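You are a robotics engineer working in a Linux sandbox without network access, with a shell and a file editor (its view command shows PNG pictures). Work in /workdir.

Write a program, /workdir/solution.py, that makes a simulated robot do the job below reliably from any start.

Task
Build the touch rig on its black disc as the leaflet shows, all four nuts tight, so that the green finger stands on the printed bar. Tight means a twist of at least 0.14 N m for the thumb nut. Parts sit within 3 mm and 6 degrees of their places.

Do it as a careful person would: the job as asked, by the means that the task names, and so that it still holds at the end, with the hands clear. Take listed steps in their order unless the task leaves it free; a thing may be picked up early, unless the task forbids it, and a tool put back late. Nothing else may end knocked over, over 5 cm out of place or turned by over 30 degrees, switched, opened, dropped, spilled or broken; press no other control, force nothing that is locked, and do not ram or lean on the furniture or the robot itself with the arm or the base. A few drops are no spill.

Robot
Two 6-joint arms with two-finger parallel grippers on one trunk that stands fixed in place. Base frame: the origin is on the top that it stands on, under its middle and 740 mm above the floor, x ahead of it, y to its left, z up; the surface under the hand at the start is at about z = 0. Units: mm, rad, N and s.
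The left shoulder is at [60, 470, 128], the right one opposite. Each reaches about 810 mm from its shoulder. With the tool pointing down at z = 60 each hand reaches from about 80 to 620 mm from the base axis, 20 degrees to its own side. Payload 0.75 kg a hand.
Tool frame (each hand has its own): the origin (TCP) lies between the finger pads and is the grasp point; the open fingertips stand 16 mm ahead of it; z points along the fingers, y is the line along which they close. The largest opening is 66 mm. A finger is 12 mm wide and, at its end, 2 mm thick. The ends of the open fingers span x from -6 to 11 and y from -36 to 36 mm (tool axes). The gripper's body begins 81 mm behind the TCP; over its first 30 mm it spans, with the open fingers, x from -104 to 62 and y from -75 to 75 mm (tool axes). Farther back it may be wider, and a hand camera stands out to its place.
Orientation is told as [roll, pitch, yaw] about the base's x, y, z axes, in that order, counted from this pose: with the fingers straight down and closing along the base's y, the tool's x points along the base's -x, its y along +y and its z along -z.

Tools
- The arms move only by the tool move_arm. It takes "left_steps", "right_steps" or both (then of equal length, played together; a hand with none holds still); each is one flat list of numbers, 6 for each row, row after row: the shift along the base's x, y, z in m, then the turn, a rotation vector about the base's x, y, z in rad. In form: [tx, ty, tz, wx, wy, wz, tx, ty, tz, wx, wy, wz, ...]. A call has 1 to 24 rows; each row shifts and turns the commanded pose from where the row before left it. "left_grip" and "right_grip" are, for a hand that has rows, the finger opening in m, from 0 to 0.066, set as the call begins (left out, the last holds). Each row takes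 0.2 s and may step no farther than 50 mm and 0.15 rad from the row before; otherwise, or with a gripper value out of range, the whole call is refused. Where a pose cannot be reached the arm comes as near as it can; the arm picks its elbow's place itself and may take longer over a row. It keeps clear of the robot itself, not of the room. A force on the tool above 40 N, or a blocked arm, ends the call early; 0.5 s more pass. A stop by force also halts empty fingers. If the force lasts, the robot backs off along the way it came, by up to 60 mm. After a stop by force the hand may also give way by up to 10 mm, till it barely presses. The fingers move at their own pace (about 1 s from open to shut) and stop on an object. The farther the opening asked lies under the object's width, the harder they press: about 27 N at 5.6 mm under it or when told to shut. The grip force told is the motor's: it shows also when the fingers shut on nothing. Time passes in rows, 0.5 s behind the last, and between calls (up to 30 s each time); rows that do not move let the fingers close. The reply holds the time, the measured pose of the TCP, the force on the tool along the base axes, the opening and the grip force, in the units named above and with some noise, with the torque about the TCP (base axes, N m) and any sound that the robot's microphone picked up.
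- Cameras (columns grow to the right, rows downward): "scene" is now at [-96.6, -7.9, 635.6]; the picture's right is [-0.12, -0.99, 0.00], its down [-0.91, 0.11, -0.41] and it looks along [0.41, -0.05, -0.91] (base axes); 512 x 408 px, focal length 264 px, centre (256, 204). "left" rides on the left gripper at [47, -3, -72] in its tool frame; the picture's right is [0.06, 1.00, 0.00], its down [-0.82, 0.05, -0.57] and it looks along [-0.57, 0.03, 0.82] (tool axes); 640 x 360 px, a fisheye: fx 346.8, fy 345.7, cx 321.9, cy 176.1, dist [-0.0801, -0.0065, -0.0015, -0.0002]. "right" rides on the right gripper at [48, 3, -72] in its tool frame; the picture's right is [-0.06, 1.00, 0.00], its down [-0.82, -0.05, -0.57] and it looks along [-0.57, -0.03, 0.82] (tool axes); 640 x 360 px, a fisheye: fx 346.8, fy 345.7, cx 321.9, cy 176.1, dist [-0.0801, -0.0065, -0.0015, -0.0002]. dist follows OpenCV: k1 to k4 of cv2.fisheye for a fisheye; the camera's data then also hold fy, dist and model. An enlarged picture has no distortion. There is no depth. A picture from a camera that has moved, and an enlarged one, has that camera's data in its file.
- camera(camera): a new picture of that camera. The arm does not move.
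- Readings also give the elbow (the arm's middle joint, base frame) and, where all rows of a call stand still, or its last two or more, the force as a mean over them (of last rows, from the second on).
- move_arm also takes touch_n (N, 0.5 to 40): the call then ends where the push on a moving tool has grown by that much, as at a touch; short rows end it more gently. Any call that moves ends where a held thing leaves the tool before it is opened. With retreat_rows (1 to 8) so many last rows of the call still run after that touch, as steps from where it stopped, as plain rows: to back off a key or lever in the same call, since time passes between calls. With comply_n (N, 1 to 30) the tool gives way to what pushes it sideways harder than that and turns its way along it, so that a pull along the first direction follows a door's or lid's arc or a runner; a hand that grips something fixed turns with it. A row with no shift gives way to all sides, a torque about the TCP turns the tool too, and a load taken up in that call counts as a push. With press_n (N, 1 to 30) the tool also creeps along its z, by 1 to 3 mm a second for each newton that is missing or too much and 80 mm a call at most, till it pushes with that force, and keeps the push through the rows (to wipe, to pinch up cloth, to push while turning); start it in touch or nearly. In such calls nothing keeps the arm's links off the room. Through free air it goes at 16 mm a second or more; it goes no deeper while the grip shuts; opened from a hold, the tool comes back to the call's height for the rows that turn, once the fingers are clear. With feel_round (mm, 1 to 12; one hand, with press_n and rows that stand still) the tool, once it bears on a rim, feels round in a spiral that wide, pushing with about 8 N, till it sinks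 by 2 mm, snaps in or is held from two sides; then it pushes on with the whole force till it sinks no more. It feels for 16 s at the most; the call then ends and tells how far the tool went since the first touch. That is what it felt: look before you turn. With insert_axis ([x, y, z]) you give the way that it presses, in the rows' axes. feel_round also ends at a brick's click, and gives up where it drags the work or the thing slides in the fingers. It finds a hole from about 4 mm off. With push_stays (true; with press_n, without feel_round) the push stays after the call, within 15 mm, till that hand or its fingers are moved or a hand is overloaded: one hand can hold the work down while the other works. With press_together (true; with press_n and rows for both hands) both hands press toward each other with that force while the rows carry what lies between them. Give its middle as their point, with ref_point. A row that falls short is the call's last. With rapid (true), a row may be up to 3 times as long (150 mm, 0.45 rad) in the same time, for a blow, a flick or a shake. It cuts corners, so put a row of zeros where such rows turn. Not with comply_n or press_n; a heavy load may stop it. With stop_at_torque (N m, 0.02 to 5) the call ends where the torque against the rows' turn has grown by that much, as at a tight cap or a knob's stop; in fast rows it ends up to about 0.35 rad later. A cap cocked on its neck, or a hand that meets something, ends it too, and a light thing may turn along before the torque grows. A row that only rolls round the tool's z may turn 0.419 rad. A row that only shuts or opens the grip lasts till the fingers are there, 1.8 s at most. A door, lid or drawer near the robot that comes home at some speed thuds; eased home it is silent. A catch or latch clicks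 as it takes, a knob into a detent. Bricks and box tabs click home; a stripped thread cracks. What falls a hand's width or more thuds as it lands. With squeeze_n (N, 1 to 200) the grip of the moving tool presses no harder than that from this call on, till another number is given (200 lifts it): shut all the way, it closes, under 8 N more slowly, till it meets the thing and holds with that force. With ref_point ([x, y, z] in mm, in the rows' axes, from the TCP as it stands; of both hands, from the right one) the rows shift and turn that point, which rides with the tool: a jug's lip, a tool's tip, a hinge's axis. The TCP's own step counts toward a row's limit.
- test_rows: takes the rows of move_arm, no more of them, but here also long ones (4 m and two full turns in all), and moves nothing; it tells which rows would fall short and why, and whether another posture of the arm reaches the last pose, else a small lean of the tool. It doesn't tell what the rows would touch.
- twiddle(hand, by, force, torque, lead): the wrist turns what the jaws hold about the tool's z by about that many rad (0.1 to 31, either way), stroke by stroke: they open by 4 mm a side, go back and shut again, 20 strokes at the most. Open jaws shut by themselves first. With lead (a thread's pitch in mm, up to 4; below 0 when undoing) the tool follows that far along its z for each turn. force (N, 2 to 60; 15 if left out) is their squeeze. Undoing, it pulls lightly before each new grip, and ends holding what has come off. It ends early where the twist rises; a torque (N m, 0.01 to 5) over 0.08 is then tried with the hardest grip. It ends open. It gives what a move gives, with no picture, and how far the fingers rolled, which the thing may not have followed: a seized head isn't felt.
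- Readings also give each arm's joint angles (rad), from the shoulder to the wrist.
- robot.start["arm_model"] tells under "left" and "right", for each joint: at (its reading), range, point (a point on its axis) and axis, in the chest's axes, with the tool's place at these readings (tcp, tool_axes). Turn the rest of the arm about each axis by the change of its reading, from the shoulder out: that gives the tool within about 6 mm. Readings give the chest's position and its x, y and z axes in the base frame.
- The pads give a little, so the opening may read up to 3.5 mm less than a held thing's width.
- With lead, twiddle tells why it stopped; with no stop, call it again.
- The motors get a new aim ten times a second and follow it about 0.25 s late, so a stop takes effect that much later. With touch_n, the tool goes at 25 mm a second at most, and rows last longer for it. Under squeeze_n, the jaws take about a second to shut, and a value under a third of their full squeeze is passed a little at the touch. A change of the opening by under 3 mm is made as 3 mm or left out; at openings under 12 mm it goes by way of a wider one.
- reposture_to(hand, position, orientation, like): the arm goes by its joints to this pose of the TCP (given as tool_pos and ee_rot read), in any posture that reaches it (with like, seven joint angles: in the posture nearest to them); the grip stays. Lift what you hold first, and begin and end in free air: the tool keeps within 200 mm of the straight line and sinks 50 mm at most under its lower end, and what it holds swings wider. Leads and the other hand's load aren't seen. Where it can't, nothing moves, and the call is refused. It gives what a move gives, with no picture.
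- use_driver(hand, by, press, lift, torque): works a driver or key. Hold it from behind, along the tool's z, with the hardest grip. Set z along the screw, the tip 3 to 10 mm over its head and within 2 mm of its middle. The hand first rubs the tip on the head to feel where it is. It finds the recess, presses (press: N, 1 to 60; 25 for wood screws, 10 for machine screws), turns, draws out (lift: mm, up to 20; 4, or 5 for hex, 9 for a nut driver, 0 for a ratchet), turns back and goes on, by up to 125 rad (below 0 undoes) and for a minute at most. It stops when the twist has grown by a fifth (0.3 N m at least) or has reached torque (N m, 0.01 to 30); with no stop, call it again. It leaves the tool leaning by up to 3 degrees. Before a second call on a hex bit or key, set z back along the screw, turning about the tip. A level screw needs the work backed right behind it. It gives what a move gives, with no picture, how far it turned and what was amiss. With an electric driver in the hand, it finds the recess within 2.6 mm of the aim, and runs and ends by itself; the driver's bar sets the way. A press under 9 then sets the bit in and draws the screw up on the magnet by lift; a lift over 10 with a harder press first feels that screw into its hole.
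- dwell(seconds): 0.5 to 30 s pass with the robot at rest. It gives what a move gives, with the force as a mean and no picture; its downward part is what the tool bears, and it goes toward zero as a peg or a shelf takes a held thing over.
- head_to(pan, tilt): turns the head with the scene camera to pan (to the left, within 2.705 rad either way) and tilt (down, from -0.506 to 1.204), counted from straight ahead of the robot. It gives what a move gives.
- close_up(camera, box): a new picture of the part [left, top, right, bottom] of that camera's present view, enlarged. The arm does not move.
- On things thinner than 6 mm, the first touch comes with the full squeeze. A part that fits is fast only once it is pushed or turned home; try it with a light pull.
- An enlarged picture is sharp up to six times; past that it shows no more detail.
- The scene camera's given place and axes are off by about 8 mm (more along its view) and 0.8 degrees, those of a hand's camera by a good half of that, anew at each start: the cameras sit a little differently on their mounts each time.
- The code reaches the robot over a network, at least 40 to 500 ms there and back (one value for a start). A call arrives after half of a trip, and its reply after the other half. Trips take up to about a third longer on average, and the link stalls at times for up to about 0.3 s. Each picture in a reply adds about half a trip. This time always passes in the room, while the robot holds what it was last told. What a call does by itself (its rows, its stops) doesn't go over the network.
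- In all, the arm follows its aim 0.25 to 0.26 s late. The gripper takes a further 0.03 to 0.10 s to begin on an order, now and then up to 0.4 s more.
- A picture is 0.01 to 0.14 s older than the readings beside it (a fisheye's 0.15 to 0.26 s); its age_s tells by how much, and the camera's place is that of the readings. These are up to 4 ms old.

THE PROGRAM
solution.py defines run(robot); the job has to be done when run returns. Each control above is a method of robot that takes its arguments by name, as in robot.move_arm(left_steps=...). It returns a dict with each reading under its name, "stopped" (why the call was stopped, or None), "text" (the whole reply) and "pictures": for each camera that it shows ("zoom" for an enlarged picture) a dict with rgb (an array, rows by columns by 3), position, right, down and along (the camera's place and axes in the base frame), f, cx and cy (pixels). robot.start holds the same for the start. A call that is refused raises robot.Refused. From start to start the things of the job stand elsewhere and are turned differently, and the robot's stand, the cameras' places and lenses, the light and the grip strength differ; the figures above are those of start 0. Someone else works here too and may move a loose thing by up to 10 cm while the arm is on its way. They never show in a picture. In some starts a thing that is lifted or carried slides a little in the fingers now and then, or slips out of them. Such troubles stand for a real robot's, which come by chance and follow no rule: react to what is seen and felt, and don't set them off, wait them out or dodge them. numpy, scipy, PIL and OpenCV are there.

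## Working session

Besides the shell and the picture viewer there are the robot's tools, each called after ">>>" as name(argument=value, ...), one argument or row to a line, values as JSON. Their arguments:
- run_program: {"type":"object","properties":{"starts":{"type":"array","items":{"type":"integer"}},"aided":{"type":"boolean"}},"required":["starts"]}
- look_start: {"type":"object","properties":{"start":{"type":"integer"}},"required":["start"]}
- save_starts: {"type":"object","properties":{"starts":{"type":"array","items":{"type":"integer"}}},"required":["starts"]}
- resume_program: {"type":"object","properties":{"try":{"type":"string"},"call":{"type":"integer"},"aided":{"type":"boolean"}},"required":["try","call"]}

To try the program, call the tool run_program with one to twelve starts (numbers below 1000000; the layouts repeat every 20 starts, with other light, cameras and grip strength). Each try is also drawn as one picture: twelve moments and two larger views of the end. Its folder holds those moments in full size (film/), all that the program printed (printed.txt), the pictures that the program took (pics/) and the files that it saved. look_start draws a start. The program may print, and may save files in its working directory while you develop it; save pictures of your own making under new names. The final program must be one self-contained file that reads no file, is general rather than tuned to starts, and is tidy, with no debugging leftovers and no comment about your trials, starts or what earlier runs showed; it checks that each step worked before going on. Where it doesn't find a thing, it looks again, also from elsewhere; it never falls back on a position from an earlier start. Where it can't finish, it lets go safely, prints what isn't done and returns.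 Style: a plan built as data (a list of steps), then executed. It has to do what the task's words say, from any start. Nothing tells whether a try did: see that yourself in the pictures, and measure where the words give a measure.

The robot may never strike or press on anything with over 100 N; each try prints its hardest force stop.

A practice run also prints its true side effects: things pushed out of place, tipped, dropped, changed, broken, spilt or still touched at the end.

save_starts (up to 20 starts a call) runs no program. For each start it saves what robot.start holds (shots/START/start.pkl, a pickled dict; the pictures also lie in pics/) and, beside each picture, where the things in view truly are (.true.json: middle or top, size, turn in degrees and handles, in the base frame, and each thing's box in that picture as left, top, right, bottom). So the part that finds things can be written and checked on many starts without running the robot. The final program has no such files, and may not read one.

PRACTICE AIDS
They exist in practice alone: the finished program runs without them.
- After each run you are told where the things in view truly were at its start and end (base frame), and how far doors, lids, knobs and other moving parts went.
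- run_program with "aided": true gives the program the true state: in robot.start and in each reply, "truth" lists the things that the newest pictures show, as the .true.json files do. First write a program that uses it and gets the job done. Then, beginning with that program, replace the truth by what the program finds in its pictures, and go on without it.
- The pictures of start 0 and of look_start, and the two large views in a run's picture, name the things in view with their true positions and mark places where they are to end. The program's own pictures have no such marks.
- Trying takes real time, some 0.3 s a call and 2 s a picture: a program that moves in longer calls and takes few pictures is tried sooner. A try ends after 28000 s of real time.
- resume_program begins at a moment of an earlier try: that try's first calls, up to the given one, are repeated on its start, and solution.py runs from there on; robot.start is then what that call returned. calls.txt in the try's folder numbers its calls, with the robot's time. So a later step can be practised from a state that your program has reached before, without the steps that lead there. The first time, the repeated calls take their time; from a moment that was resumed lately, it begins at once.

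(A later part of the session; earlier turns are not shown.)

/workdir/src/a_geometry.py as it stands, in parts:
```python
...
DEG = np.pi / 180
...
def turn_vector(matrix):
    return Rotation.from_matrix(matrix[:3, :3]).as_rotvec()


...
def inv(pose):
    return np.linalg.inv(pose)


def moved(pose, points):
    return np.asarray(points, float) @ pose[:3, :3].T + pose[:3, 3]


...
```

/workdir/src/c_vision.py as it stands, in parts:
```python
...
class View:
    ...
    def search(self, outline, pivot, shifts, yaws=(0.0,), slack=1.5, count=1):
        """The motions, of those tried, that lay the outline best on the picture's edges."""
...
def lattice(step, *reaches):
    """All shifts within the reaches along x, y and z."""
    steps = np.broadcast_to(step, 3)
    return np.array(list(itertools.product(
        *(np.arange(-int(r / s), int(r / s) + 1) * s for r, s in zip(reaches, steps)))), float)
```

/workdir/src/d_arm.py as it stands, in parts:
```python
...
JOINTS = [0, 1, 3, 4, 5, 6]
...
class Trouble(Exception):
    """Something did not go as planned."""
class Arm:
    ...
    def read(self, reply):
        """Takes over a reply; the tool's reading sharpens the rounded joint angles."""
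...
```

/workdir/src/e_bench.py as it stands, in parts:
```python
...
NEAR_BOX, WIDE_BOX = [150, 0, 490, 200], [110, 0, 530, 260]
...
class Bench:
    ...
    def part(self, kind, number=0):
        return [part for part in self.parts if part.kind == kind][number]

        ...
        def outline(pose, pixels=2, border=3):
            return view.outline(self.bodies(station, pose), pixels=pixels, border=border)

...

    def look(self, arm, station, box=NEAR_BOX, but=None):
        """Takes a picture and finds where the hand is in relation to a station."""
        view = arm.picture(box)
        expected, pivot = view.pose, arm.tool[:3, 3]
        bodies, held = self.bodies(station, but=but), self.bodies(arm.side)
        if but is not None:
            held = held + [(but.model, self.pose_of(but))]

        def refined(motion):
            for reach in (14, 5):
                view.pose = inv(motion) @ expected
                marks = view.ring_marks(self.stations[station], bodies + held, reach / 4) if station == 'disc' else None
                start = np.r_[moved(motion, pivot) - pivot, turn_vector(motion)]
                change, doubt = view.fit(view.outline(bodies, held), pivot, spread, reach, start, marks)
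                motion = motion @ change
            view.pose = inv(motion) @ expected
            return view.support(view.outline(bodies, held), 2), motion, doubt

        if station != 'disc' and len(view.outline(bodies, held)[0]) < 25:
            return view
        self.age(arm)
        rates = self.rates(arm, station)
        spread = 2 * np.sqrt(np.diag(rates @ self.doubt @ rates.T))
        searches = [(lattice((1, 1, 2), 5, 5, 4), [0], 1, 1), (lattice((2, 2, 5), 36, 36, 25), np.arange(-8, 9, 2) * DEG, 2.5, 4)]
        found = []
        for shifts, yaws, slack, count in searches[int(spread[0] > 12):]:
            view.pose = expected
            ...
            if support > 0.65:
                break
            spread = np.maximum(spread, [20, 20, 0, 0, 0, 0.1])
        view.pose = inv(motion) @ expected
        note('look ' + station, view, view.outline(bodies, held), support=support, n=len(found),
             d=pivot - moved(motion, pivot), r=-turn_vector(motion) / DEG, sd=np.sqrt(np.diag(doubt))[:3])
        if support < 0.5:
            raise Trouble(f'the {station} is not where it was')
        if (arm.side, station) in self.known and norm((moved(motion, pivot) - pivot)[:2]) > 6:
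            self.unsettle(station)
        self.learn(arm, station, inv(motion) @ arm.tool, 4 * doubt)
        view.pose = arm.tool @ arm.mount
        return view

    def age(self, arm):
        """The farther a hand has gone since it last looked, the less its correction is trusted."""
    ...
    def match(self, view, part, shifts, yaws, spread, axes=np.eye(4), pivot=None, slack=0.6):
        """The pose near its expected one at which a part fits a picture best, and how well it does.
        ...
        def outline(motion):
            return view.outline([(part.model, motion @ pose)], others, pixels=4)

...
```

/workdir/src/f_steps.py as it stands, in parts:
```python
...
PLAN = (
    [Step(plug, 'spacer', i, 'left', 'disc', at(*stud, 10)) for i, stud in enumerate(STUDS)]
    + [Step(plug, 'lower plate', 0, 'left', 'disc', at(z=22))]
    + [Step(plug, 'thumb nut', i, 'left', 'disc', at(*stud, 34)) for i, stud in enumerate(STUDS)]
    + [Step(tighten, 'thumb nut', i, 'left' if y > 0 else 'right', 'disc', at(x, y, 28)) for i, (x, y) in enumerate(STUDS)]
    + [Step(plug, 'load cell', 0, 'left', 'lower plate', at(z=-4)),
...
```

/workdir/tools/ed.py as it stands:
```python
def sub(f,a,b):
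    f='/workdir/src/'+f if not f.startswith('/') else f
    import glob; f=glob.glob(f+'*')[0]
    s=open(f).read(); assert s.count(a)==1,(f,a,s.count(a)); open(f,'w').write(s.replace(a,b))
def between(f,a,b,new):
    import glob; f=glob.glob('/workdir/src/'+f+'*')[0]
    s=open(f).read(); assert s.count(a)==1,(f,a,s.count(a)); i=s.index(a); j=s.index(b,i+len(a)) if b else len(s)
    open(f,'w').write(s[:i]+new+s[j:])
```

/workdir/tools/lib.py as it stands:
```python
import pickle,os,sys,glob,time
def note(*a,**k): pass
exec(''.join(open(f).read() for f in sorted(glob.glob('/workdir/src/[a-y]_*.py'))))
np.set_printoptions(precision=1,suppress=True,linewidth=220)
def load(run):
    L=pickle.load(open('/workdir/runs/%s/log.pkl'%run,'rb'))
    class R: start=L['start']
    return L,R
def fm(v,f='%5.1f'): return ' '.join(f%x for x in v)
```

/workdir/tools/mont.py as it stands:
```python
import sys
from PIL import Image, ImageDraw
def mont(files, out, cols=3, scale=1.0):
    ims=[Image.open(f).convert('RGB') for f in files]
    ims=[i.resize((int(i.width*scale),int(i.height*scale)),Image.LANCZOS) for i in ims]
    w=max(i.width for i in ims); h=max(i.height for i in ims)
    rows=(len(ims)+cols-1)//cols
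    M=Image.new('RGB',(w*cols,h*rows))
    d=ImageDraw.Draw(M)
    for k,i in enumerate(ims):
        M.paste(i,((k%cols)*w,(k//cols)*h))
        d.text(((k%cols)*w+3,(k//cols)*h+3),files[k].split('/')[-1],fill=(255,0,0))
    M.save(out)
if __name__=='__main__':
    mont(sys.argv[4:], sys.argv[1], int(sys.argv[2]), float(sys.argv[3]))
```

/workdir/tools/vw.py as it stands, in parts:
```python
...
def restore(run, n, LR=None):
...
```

View /tmp/m.png

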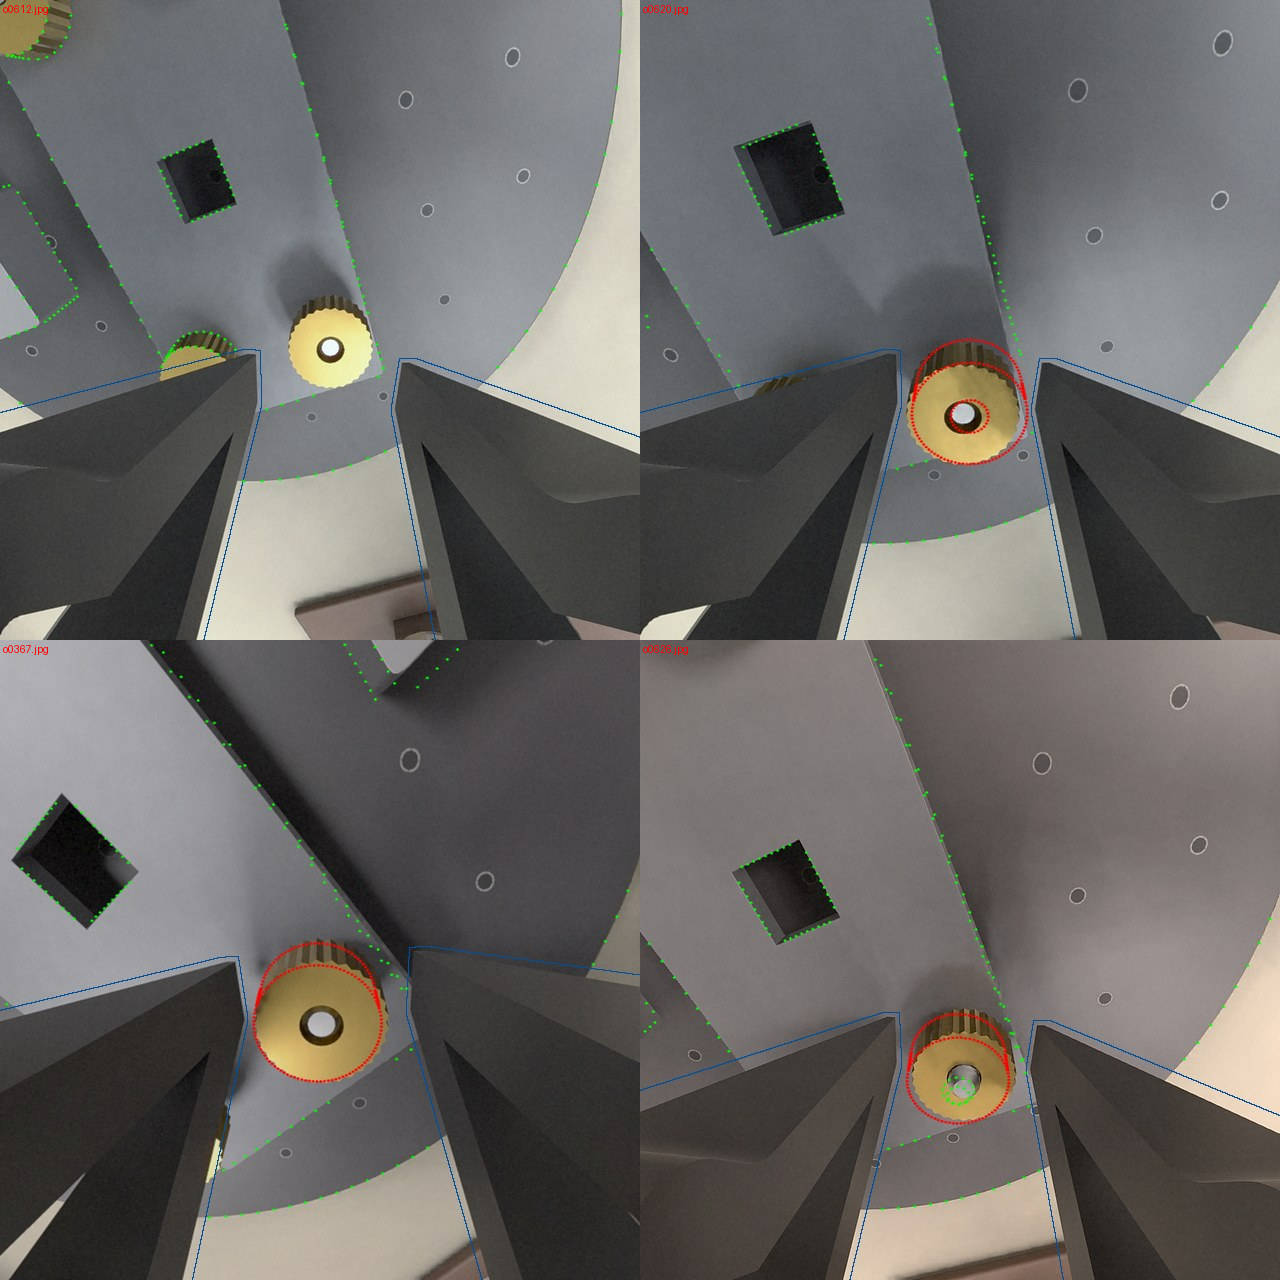

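```bash
cd /workdir && cat tools/vw.py tools/mv.py tools/tr.py; python3 tools/mont.py /tmp/m.png 2 0.8 runs/030_start26/o0872.jpg runs/030_start26/o0887.jpg runs/030_start26/o0890.jpg runs/030_start26/o0898.jpg; python3 tools/mv.py 030_start26 right 870 881; python3 tools/tr.py 030_start26 869 899 "finger arm"
```

```text
# helpers: restore bench + view at a close_up call of a run
exec(open('/workdir/tools/lib.py').read())
import json
from PIL import Image
def restore(run, n, LR=None):
    L,R=LR or load(run)
    calls=[c for c in L['calls'] if c[0] in('close_up','camera')]
    i=[c[1] for c in calls].index(n); c=calls[i]
    blank=dict(rgb=np.zeros((9,9,3),np.uint8),f=1,cx=1,cy=1,right=[1,0,0],down=[0,1,0],along=[0,0,1],position=[0,0,0])
    class R2: start=dict(L['start'],pictures=dict(left=blank,right=blank,scene=blank))
    b=Bench(R2); s=pickle.loads(c[4]); vars(b).update(s['bench'])
    b.parts=[Part(d['kind'],d['owner'],d['pose']) for d in s['parts']]
    for p,d in zip(b.parts,s['parts']): vars(p).update(d)
    for side,d in s['arms'].items():
        vars(b.arms[side]).update(d); b.arms[side].held=None if d['held'] is None else b.parts[d['held']]
    zs=[c2 for c2 in calls if c2[0]=='close_up']; files=sorted(glob.glob('/workdir/runs/%s/pics/*zoom.*g'%run),key=lambda f:int(os.path.basename(f).split('_')[0]))
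    f=files[len(files)-len(zs)+[z[1] for z in zs].index(n)]
    pic=json.load(open(os.path.splitext(f)[0]+'.json')); pic['rgb']=np.array(Image.open(f).convert('RGB'))
    class Rb:
        def close_up(self,**k): return dict(pictures=dict(zoom=pic))
    b.robot=Rb()
    for a in b.arms.values(): a.robot=b.robot
    return b,c,pic
def note(tag,view=None,outline=None,**v):
    if QUIET[0]: return
    print(tag,*('%s=%s'%(k,np.round(x,2) if isinstance(x,(float,np.ndarray,np.floating)) else x) for k,x in v.items()))
    if view is not None:
        if not hasattr(view,'drawn'): view.drawn=np.clip(255*(view.rgb/255.)**.7,0,255).astype(np.uint8)[...,::-1].copy()
        for u in view.project(outline[0]): cv2.circle(view.drawn,tuple(np.clip(u*16,-1e5,1e5).astype(int).tolist()),12,(0,0,255) if tag.startswith('match') else (0,255,0),-1,cv2.LINE_AA,4)
QUIET=[0]
exec(open('/workdir/tools/lib.py').read())
L,R=load(sys.argv[1]); h=sys.argv[2]; a=Arm(R,h); C=a.tool.copy(); lo,hi=int(sys.argv[3]),int(sys.argv[4])
for c in L['calls']:
    if c[0] not in('move_arm','twiddle'): continue
    q0=a.joints; T0=a.tool; a.read(c[3]); rows=np.reshape(c[2].get(h+'_steps',[]),(-1,6))
    for r in rows: C=about(C[:3,3],r*np.repeat([1000,1],3))@C
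    if lo<=c[1]<=hi and (len(rows) or c[0]=='twiddle'):
        qc=a.backward(C,a.joints); J=a.forward(a.joints)[1]; tau=J.T@np.r_[a.force/1000,c[3][h+'_ft_torque']]
        print('%3d %2d'%(c[1],len(rows)),'cmd',fm(rows.sum(0)[:3]*1000,'%6.1f'),'got',fm(gap(a.tool,T0)[:3],'%6.1f'),'| dq',fm((a.joints-q0)[[0,1,2,4]]*1e3,'%4.0f'),'| lead',fm((qc-a.joints)[[0,1,2,4]]*1e3,'%4.0f'),'| tau',fm(tau[[0,1,2,4]]))
exec(open('/workdir/tools/lib.py').read())
L,R=load(sys.argv[1]); lo,hi=int(sys.argv[2]),int(sys.argv[3]); names=sys.argv[4:]; last=None
for c in L['calls']:
    if c[0]!='view' and lo<=c[1]<=hi and c[3].get('truth'):
        s=' | '.join('%s %s yaw %d tilt %d z %s'%(t['name'][-5:],fm(t['centre'],'%d'),t['yaw'],t['tilt'],fm(t['foot_top_z'],'%d')) for t in c[3]['truth'] if any(n in t['name'] for n in names) and not ('pin' in t['name'] and t['centre'][2]==22))
        if s!=last: print(c[1],c[0][:5],s)
        last=s
870  6 cmd   -0.1  -21.5  -35.5 got    0.0  -22.2  -37.0 | dq    4  -12  155 -171 | lead   -2   18   12  -26 | tau   0.1  -0.6  -3.0  -0.9
873  4 cmd   -0.9   -7.0  -15.3 got   -1.3   -5.6  -13.6 | dq    0   21   40  -57 | lead   -5   37    8  -23 | tau   0.0  -0.9  -1.7   0.3
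874  2 cmd    0.4   -0.2   -3.1 got    0.4   -0.3   -3.4 | dq   -3   14    3  -12 | lead   -4   34    9  -24 | tau   0.1  -0.8  -1.4   0.4
875  3 cmd   -0.3   -1.5   -7.5 got    0.4   -1.4   -7.2 | dq   -4   18   15  -34 | lead   -1   33   11  -28 | tau   0.0  -0.9  -1.4   0.5
876  2 cmd   -0.6   -0.2   -2.6 got   -0.2   -0.0   -0.8 | dq    1    1    2   -4 | lead    1   37   15  -36 | tau  -0.1  -2.5  -3.3   1.3
877  2 cmd   -0.3   -0.3   -1.8 got    0.1   -0.0   -0.2 | dq   -0    0    1   -1 | lead    3   42   19  -44 | tau  -0.1  -3.4  -3.9   2.2
878  2 cmd   -0.3   -0.3   -1.6 got    0.0    0.1   -0.2 | dq    2   -0    1   -2 | lead    1   46   21  -50 | tau  -0.2  -5.3  -6.5   2.8
879  2 cmd   -0.4   -0.4   -1.4 got   -0.1   -0.1    0.0 | dq    2   -1    1   -0 | lead   -2   51   23  -55 | tau   0.0  -0.9  -0.9   0.1
880  1 cmd    0.0    0.0    0.0 got    0.2    0.0    0.1 | dq   -0   -0   -0    0 | lead   -2   51   23  -56 | tau  -0.1  -0.1   0.2   0.3
881  9 cmd    1.6    1.9   64.2 got    1.0   -0.1   59.2 | dq    2 -152 -108  260 | lead   -4   11   26  -40 | tau  -0.2   1.0   1.6  -1.0
869 close r arm 75 -351 17 yaw -93 tilt 0 z 7 27
888 move_ r arm 82 -328 17 yaw -91 tilt 1 z 7 27
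889 test_ r arm 88 -305 17 yaw -78 tilt 0 z 7 27
```

View /tmp/m.png

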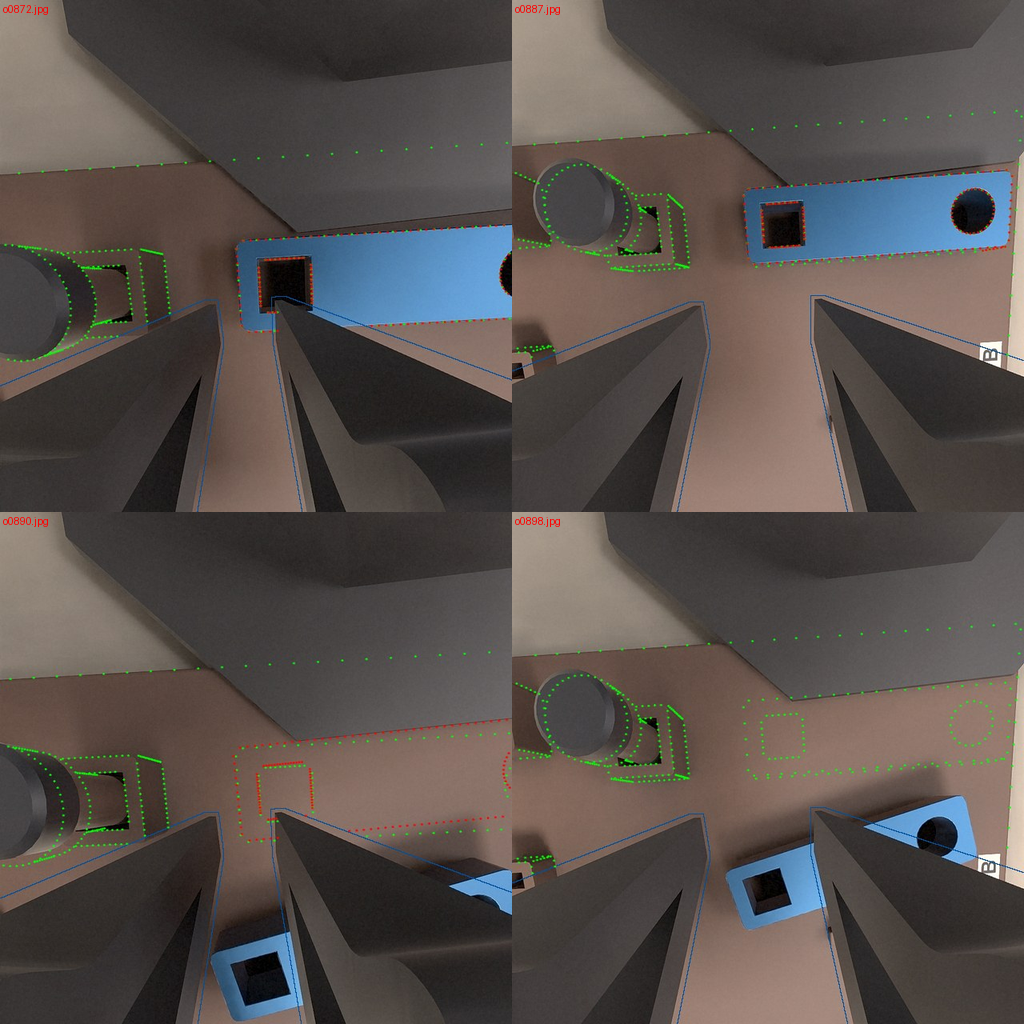

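```bash
cd /workdir
cat tools/lib.py | head -30
python3 - <<'E'
exec(open('/workdir/tools/ed.py').read())
sub('e_',"""    def look(self, arm, station, box=NEAR_BOX, but=None):
        \"\"\"Takes a picture and finds where the hand is in relation to a station.\"\"\"""","""    def look(self, arm, station, box=NEAR_BOX, but=None, needed=True):
        \"\"\"Takes a picture and finds where the hand is in relation to a station.\"\"\"""")
between('e_',"        if station != 'disc' and len(view.outline(bodies, held)[0]) < 25:","        if (arm.side, station) in self.known","""        if (station != 'disc' or not needed) and len(view.outline(bodies, held)[0]) < (25 if needed else 60):
            return view
        self.age(arm)
        rates = self.rates(arm, station)
        spread = 2 * np.sqrt(np.diag(rates @ self.doubt @ rates.T))
        searches = [(lattice((1, 1, 2), 5, 5, 4), [0], 1, 1), (lattice((1, 1, 2), 6, 6, 4), np.arange(-4, 5) * DEG, 0.7, 2),
                    (lattice((2, 2, 5), 36, 36, 25), np.arange(-8, 9, 2) * DEG, 2.5, 4)]
        found = []
        for (shifts, yaws, slack, count), enough in list(zip(searches, (0.85, 0.65, 0)))[2 * (spread[0] > 12):]:
            view.pose = expected
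            found += [refined(motion) for motion in
                      view.search(view.outline(bodies, held, pixels=14), pivot, shifts, yaws, slack, count)]
            support, motion, doubt = max(found, key=lambda entry: entry[0] + 0.06 * (entry is found[0]))
            if support > enough:
                break
            spread = np.maximum(spread, [20, 20, 0, 0, 0, 0.1])
        view.pose = inv(motion) @ expected
        note('look ' + station, view, view.outline(bodies, held), support=support, n=len(found),
             d=pivot - moved(motion, pivot), r=-turn_vector(motion) / DEG, sd=np.sqrt(np.diag(doubt))[:3])
        if support < 0.5 and needed:
            raise Trouble(f'the {station} is not where it was')
        if support < 0.65 and not needed:
            view.pose = expected
            return view
""")
E
cat > /tmp/t1.py <<'E'
exec(open('/workdir/tools/vw.py').read())
import re,time
got={}
def note(tag,view=None,outline=None,**v): got.update(v)
for run in sys.argv[1:]:
    LR=load(run); step=0; lines=open('/workdir/runs/%s/notes.txt'%run).read().split('\n')
    for i,l in enumerate(lines):
        m=re.match(r'\d+ \d+s STEP (\d+)',l)
        if m: step=int(m[1])
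        m=re.match(r'(\d+) \d+s look (disc|tray .) support=([\d.]+) n=(\d) (.*) sd',l)
        if m and float(m[3])<0.8:
            b,c,pic=restore(run,int(m[1]),LR); s=PLAN[step]; arm=b.arms[c[2]['camera']]; p=b.part(s.kind,s.number)
            but=p if m[2]=='disc' and p.owner=='disc' else b.part('finger arm') if step==23 and m[2]=='disc' else None
            t=time.time()
            try: b.look(arm,m[2],but=but)
            except Trouble: pass
            if abs(got['support']-float(m[3]))>0.03: print(run[4:],step,m[1],m[2],m[3],m[5],'-> %.2f'%got['support'],got['n'],got['d'].round(1),got['r'].round(1),'%.1fs'%(time.time()-t))
E
(python3 /tmp/t1.py 030_start30 030_start16 030_start17 > /tmp/a.txt & python3 /tmp/t1.py 030_start21 030_start22 030_start33 > /tmp/b.txt; wait); cat /tmp/a.txt /tmp/b.txt
```

```text
import pickle,os,sys,glob,time
def note(*a,**k): pass
exec(''.join(open(f).read() for f in sorted(glob.glob('/workdir/src/[a-y]_*.py'))))
np.set_printoptions(precision=1,suppress=True,linewidth=220)
def load(run):
    L=pickle.load(open('/workdir/runs/%s/log.pkl'%run,'rb'))
    class R: start=L['start']
    return L,R
def fm(v,f='%5.1f'): return ' '.join(f%x for x in v)
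start30 8 309 tray A 0.70 d=[-1.28 -0.69 -0.10] r=[0.04 -0.21 -0.05] -> 0.84 3 [-1.1 -1.8 -0. ] [1.3 0.  2.1] 0.4s
start30 12 620 disc 0.75 d=[2.02 1.60 0.43] r=[0.08 -0.12 0.80] -> 1.00 3 [0.1 0.6 0.3] [ 0.1 -0.   3.6] 0.4s
start30 12 635 disc 0.72 d=[2.65 1.45 0.71] r=[-0.00 -0.06 0.93] -> 0.99 3 [0.8 0.3 0.6] [0.  0.1 3.8] 0.5s
start30 12 652 disc 0.69 d=[2.50 1.16 0.26] r=[-0.02 -0.00 0.75] -> 1.00 3 [ 0.2 -0.1  0.3] [-0.   0.1  4.3] 0.5s
start16 9 367 disc 0.73 d=[1.30 0.69 -0.32] r=[-0.50 -0.15 -0.98] -> 0.99 3 [-0.1  0.1 -0.1] [-0.1 -0.1 -3.3] 0.4s
start17 7 269 tray A 0.68 d=[-0.97 -1.45 0.10] r=[0.96 -0.06 0.33] -> 0.75 3 [-1.6  1.4  3.3] [-2.2  0.6 -1.1] 0.4s
start17 13 627 tray A 0.76 d=[-1.67 -0.20 0.40] r=[0.85 -0.12 0.10] -> 0.83 3 [-1.2  2.1 -2.2] [-1.6 -0.6 -0.8] 0.3s
start17 18 804 disc 0.69 d=[0.05 1.22 -0.99] r=[-1.65 -0.17 0.26] -> 0.76 3 [ 2.6  0.6 -1.1] [-1.2  1.4  0.2] 0.4s
start21 7 288 tray A 0.69 d=[-0.56 0.16 -0.93] r=[0.03 -0.05 0.15] -> 0.78 3 [-1.   2.   0.7] [-2.   0.2 -0.8] 0.3s
start21 11 571 disc 0.73 d=[-0.60 0.30 -0.07] r=[0.28 -0.40 3.8] -> 0.80 3 [-0.6  0.3 -0.1] [ 0.3 -0.4  3.8] 0.5s
start21 12 626 disc 0.75 d=[-1.80 -0.81 0.08] r=[0.08 0.16 -1.48] -> 0.85 3 [-0.6  0.   0.1] [ 0.1  0.2 -3.3] 0.4s
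start22 11 516 disc 0.67 d=[-0.38 0.08 0.01] r=[-0.00 -0.03 0.18] -> 0.74 3 [-0.5  0.1  0.2] [-0.1 -0.1  0.2] 0.4s
start33 21 911 tray B 0.79 d=[-0.74 1.32 -0.33] r=[0.20 0.01 0.00] -> 0.67 3 [-0.6  1.4 -0.4] [0.2 0.  0. ] 0.3s
```

```bash
cd /workdir && awk '/STEP 18/,/STEP 20/' runs/030_start17/notes.txt | grep -v "^.* push\|seen d" | cut -c1-130 | head -60; python3 tools/mont.py /tmp/m.png 2 0.8 runs/030_start17/o0804.jpg runs/030_start17/o0269.jpg; grep -h -A1 " grip opening" runs/030*/notes.txt | grep match | awk '{for(i=1;i<=NF;i++) if ($i ~ /support/) {split($i,a,"="); if (a[2]<0.7) print $0}}' | cut -c1-100
```

```text
759 1101s STEP 18 locating pin cpu=62.03
762 1107s look tray B support=0.91 n=1 d=[-1.05 0.40 -0.27] r=[-0.19 -0.29 0.08] sd=[0.22 0.18 0.16]
762 1107s match locating pin support=1.00 d=[0.06 -0.08 0.00] r=[-0.01 0.07 -0.00]
768 1115s grip opening=10.40 off=[0.44 0.53 1.86] yaw=0.00 lean=0.00
769 1115s match locating pin support=0.92 d=[0.36 -0.49 -0.05] r=[0.01 0.07 0.00]
769 1115s held at=[1.96 0.10 32.6] up=[-0.09 -0.10 -57.3]
773 1124s look disc support=0.98 n=1 d=[2.71 -0.68 1.16] r=[0.13 0.27 0.14] sd=[0.09 0.16 0.12]
773 1124s match printed bar support=0.98 d=[0.03 -0.11 0.00] r=[0.00 -0.00 0.01]
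773 1124s match locating pin support=0.94 d=[0.03 -0.02 -0.01] r=[-0.03 -0.22 0.00]
776 1126s look disc support=0.96 n=1 d=[-0.17 0.11 0.33] r=[0.12 0.04 -0.02] sd=[0.08 0.11 0.11]
776 1126s match printed bar support=0.96 d=[0.00 0.03 0.00] r=[0.00 -0.00 0.02]
776 1126s match locating pin support=0.95 d=[0.02 0.01 -0.03] r=[0.01 0.13 -0.00]
777 1128s aligned d=[-0.29 -0.29 14.8] r=[-0.59 0.26 0.27] F=[5.6 22.6 1.40]
779 1129s look disc support=0.96 n=1 d=[0.02 -0.17 -0.35] r=[-0.04 0.04 -0.03] sd=[0.09 0.10 0.11]
779 1129s match printed bar support=0.68 d=[-2.83 0.02 0.00] r=[0.00 -0.00 0.02]
779 1129s match locating pin support=0.97 d=[0.01 -0.01 -0.07] r=[0.01 -0.15 0.00]
782 1132s look disc support=0.87 n=1 d=[-0.08 -0.37 -1.09] r=[-0.08 -0.11 0.03] sd=[0.11 0.08 0.10]
782 1132s match locating pin support=0.61 d=[0.33 0.40 7.1] r=[-0.26 0.24 -0.00]
782 1132s PLACED locating pin d=[0.33 0.40 7.1] r=[-0.26 0.24 -0.00] seen=True
786 1140s look disc support=0.62 n=5 d=[-3.3 -0.26 0.95] r=[0.34 -1.51 -0.23] sd=[0.09 0.26 0.12]
786 1140s match printed bar support=0.74 d=[0.67 0.07 0.02] r=[-0.00 -0.00 -0.00]
794 1152s grip opening=11.20 off=[0.28 0.20 -0.05] yaw=90.00 lean=0.00
795 1152s match printed bar support=0.80 d=[-1.15 0.35 -0.15] r=[0.47 -0.67 0.15]
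795 1152s held at=[0.79 -0.02 30.9] up=[0.01 0.36 -57.3]
798 1159s stirred d=[-1.03 -0.75 6.3] F=[1.80 6.9 0.20]
801 1163s look disc support=0.75 n=1 d=[1.05 -0.41 0.44] r=[0.43 0.20 -0.00] sd=[0.07 0.25 0.11]
801 1163s match printed bar support=0.77 d=[0.05 -2.26 -0.01] r=[0.00 -0.00 0.26]
804 1171s look disc support=0.69 n=1 d=[0.05 1.22 -0.99] r=[-1.65 -0.17 0.26] sd=[0.16 0.11 0.15]
804 1171s match locating pin support=0.93 d=[0.13 1.48 0.50] r=[-1.12 -0.34 -0.00]
804 1171s PIN d=[0.13 1.48 0.50]
804 1171s STEP 19 locating pin cpu=67.82
808 1179s look tray B support=0.89 n=1 d=[-4.0 -3.1 -4.1] r=[1.29 1.38 -0.85] sd=[0.07 0.06 0.09]
808 1179s match locating pin support=1.00 d=[0.03 0.00 0.00] r=[0.12 -0.12 -0.00]
816 1188s grip opening=10.40 off=[0.73 0.87 1.59] yaw=90.00 lean=-22.00
817 1188s match locating pin support=1.00 d=[-0.06 0.76 -0.08] r=[0.05 -0.65 0.00]
817 1188s held at=[-8.9 0.04 32.2] up=[22.2 -0.03 -52.8]
821 1197s look disc support=1.00 n=1 d=[-3.8 -1.10 1.54] r=[0.72 -1.74 0.50] sd=[0.35 0.26 0.59]
821 1197s match printed bar support=0.94 d=[0.14 0.24 -0.00] r=[0.00 -0.00 0.23]
821 1197s match locating pin support=0.96 d=[0.03 0.01 -0.03] r=[0.03 -0.47 0.00]
824 1200s look disc support=0.91 n=1 d=[-0.34 0.34 0.82] r=[-0.18 -0.57 -0.36] sd=[0.22 0.20 0.32]
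824 1200s match printed bar support=0.97 d=[0.23 0.11 -0.00] r=[-0.00 -0.00 -0.28]
824 1200s match locating pin support=0.97 d=[0.23 0.03 -0.15] r=[0.01 1.04 0.00]
826 1202s aligned d=[-0.07 -0.05 18.0] r=[-0.51 0.11 -0.21] F=[1.60 5.3 5.4]
828 1204s look disc support=0.84 n=1 d=[0.54 0.23 0.51] r=[-0.28 -0.20 -0.30] sd=[0.15 0.13 0.18]
828 1204s match printed bar support=0.98 d=[0.21 0.02 0.00] r=[-0.00 -0.00 -0.40]
828 1204s match locating pin support=1.00 d=[-0.03 -0.01 -0.08] r=[0.04 -0.67 0.00]
831 1207s look disc support=0.82 n=1 d=[-0.50 0.01 -0.77] r=[-0.01 -0.02 0.07] sd=[0.11 0.15 0.18]
831 1207s match locating pin support=1.00 d=[0.72 -0.11 1.53] r=[0.28 0.45 0.00]
831 1207s PLACED locating pin d=[0.72 -0.11 1.53] r=[0.28 0.45 0.00] seen=True
834 1211s look disc support=0.79 n=1 d=[0.97 -0.20 0.93] r=[0.15 0.33 0.02] sd=[0.07 0.14 0.09]
834 1211s match printed bar support=0.94 d=[0.23 -0.07 -0.00] r=[0.00 -0.00 -0.17]
841 1221s grip opening=11.20 off=[0.87 0.33 2.27] yaw=90.00 lean=0.00
842 1221s match printed bar support=0.91 d=[-0.73 0.91 -0.25] r=[0.51 0.09 0.02]
842 1221s held at=[0.95 -0.12 28.5] up=[-0.08 0.57 -57.3]
845 1228s stirred d=[1.34 0.43 7.4] F=[-2.10 -2.20 -0.60]
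848 1231s look disc support=0.54 n=5 d=[1.64 -0.14 -0.28] r=[0.05 0.87 0.17] sd=[0.10 0.16 0.07]
848 1231s match printed bar support=0.98 d=[0.61 -0.43 0.01] r=[0.00 -0.00 -2.38]
850 1236s look disc support=0.94 n=1 d=[0.02 0.29 0.15] r=[0.10 -0.16 -0.14] sd=[0.13 0.18 0.15]
850 1236s match locating pin support=1.00 d=[-0.22 0.36 1.13] r=[-0.06 -0.22 -0.00]
850 1236s PIN d=[-0.22 0.36 1.13]
```

View /tmp/m.png

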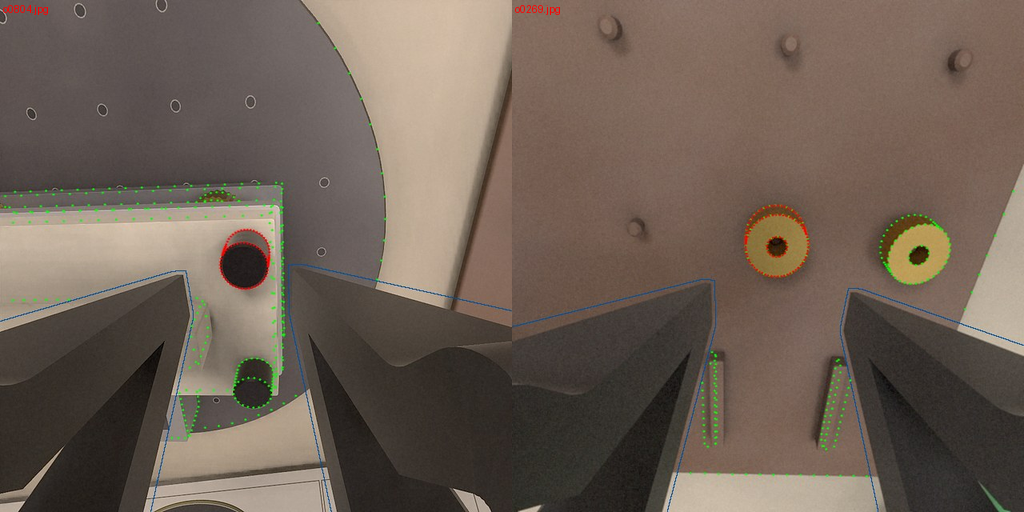

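```bash
cd /workdir && cp -r src /tmp/src_ctx6 && python3 - <<'E'
exec(open('/workdir/tools/lib.py').read())
for run in ['030_start28','030_start24','030_start22']:
    L,R=load(run)
    for h in ('left','right'):
        q=np.array([c[3][h+'_joint angles'] for c in L['calls'] if c[0]=='move_arm'])[:,JOINTS]
        print(run,h,q.min(0).round(2).tolist(),q.max(0).round(2).tolist(), np.percentile(q[:,2],[1,5,20]).round(2).tolist())
print(L['start']['arm_model']['left']['range'])
c=[c for c in L['calls'] if c[0]=='test_rows'][0]; print({k:v for k,v in c[3].items() if k!='truth'})
E
```

```text
030_start28 left [0.52, -0.49, 0.74, -0.07, 0.57, -2.73] [1.69, 0.72, 2.65, 0.06, 1.78, 2.72] [1.02, 1.07, 1.32]
030_start28 right [0.36, -0.46, 1.17, -0.03, 0.82, -2.72] [1.5, 0.46, 2.49, 0.02, 1.6, 2.74] [1.46, 1.67, 1.75]
030_start24 left [0.51, -0.48, 0.82, -0.03, 0.69, -2.71] [1.67, 0.72, 2.65, 0.08, 1.79, 2.73] [1.07, 1.11, 1.25]
030_start24 right [0.35, -0.55, 1.05, -0.21, 0.79, -2.72] [1.53, 0.59, 2.49, 0.04, 1.74, 2.85] [1.14, 1.31, 1.74]
030_start22 left [0.52, -0.42, 0.64, -0.05, 0.6, -2.74] [1.5, 0.72, 2.61, 0.06, 1.87, 2.71] [1.07, 1.1, 1.35]
030_start22 right [0.34, -0.67, 0.98, -0.18, 0.8, -2.72] [1.5, 0.56, 2.6, 0.07, 1.73, 2.73] [1.17, 1.26, 1.69]
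[[-3.05433, 3.05433], [-1.81514, 1.22173], [0.0, 0.0], [0.03491, 3.10669], [-3.05433, 3.05433], [-1.8326, 2.19911], [-3.05433, 3.05433]]
{'stopped': None, 'every row is in reach': ''}
```

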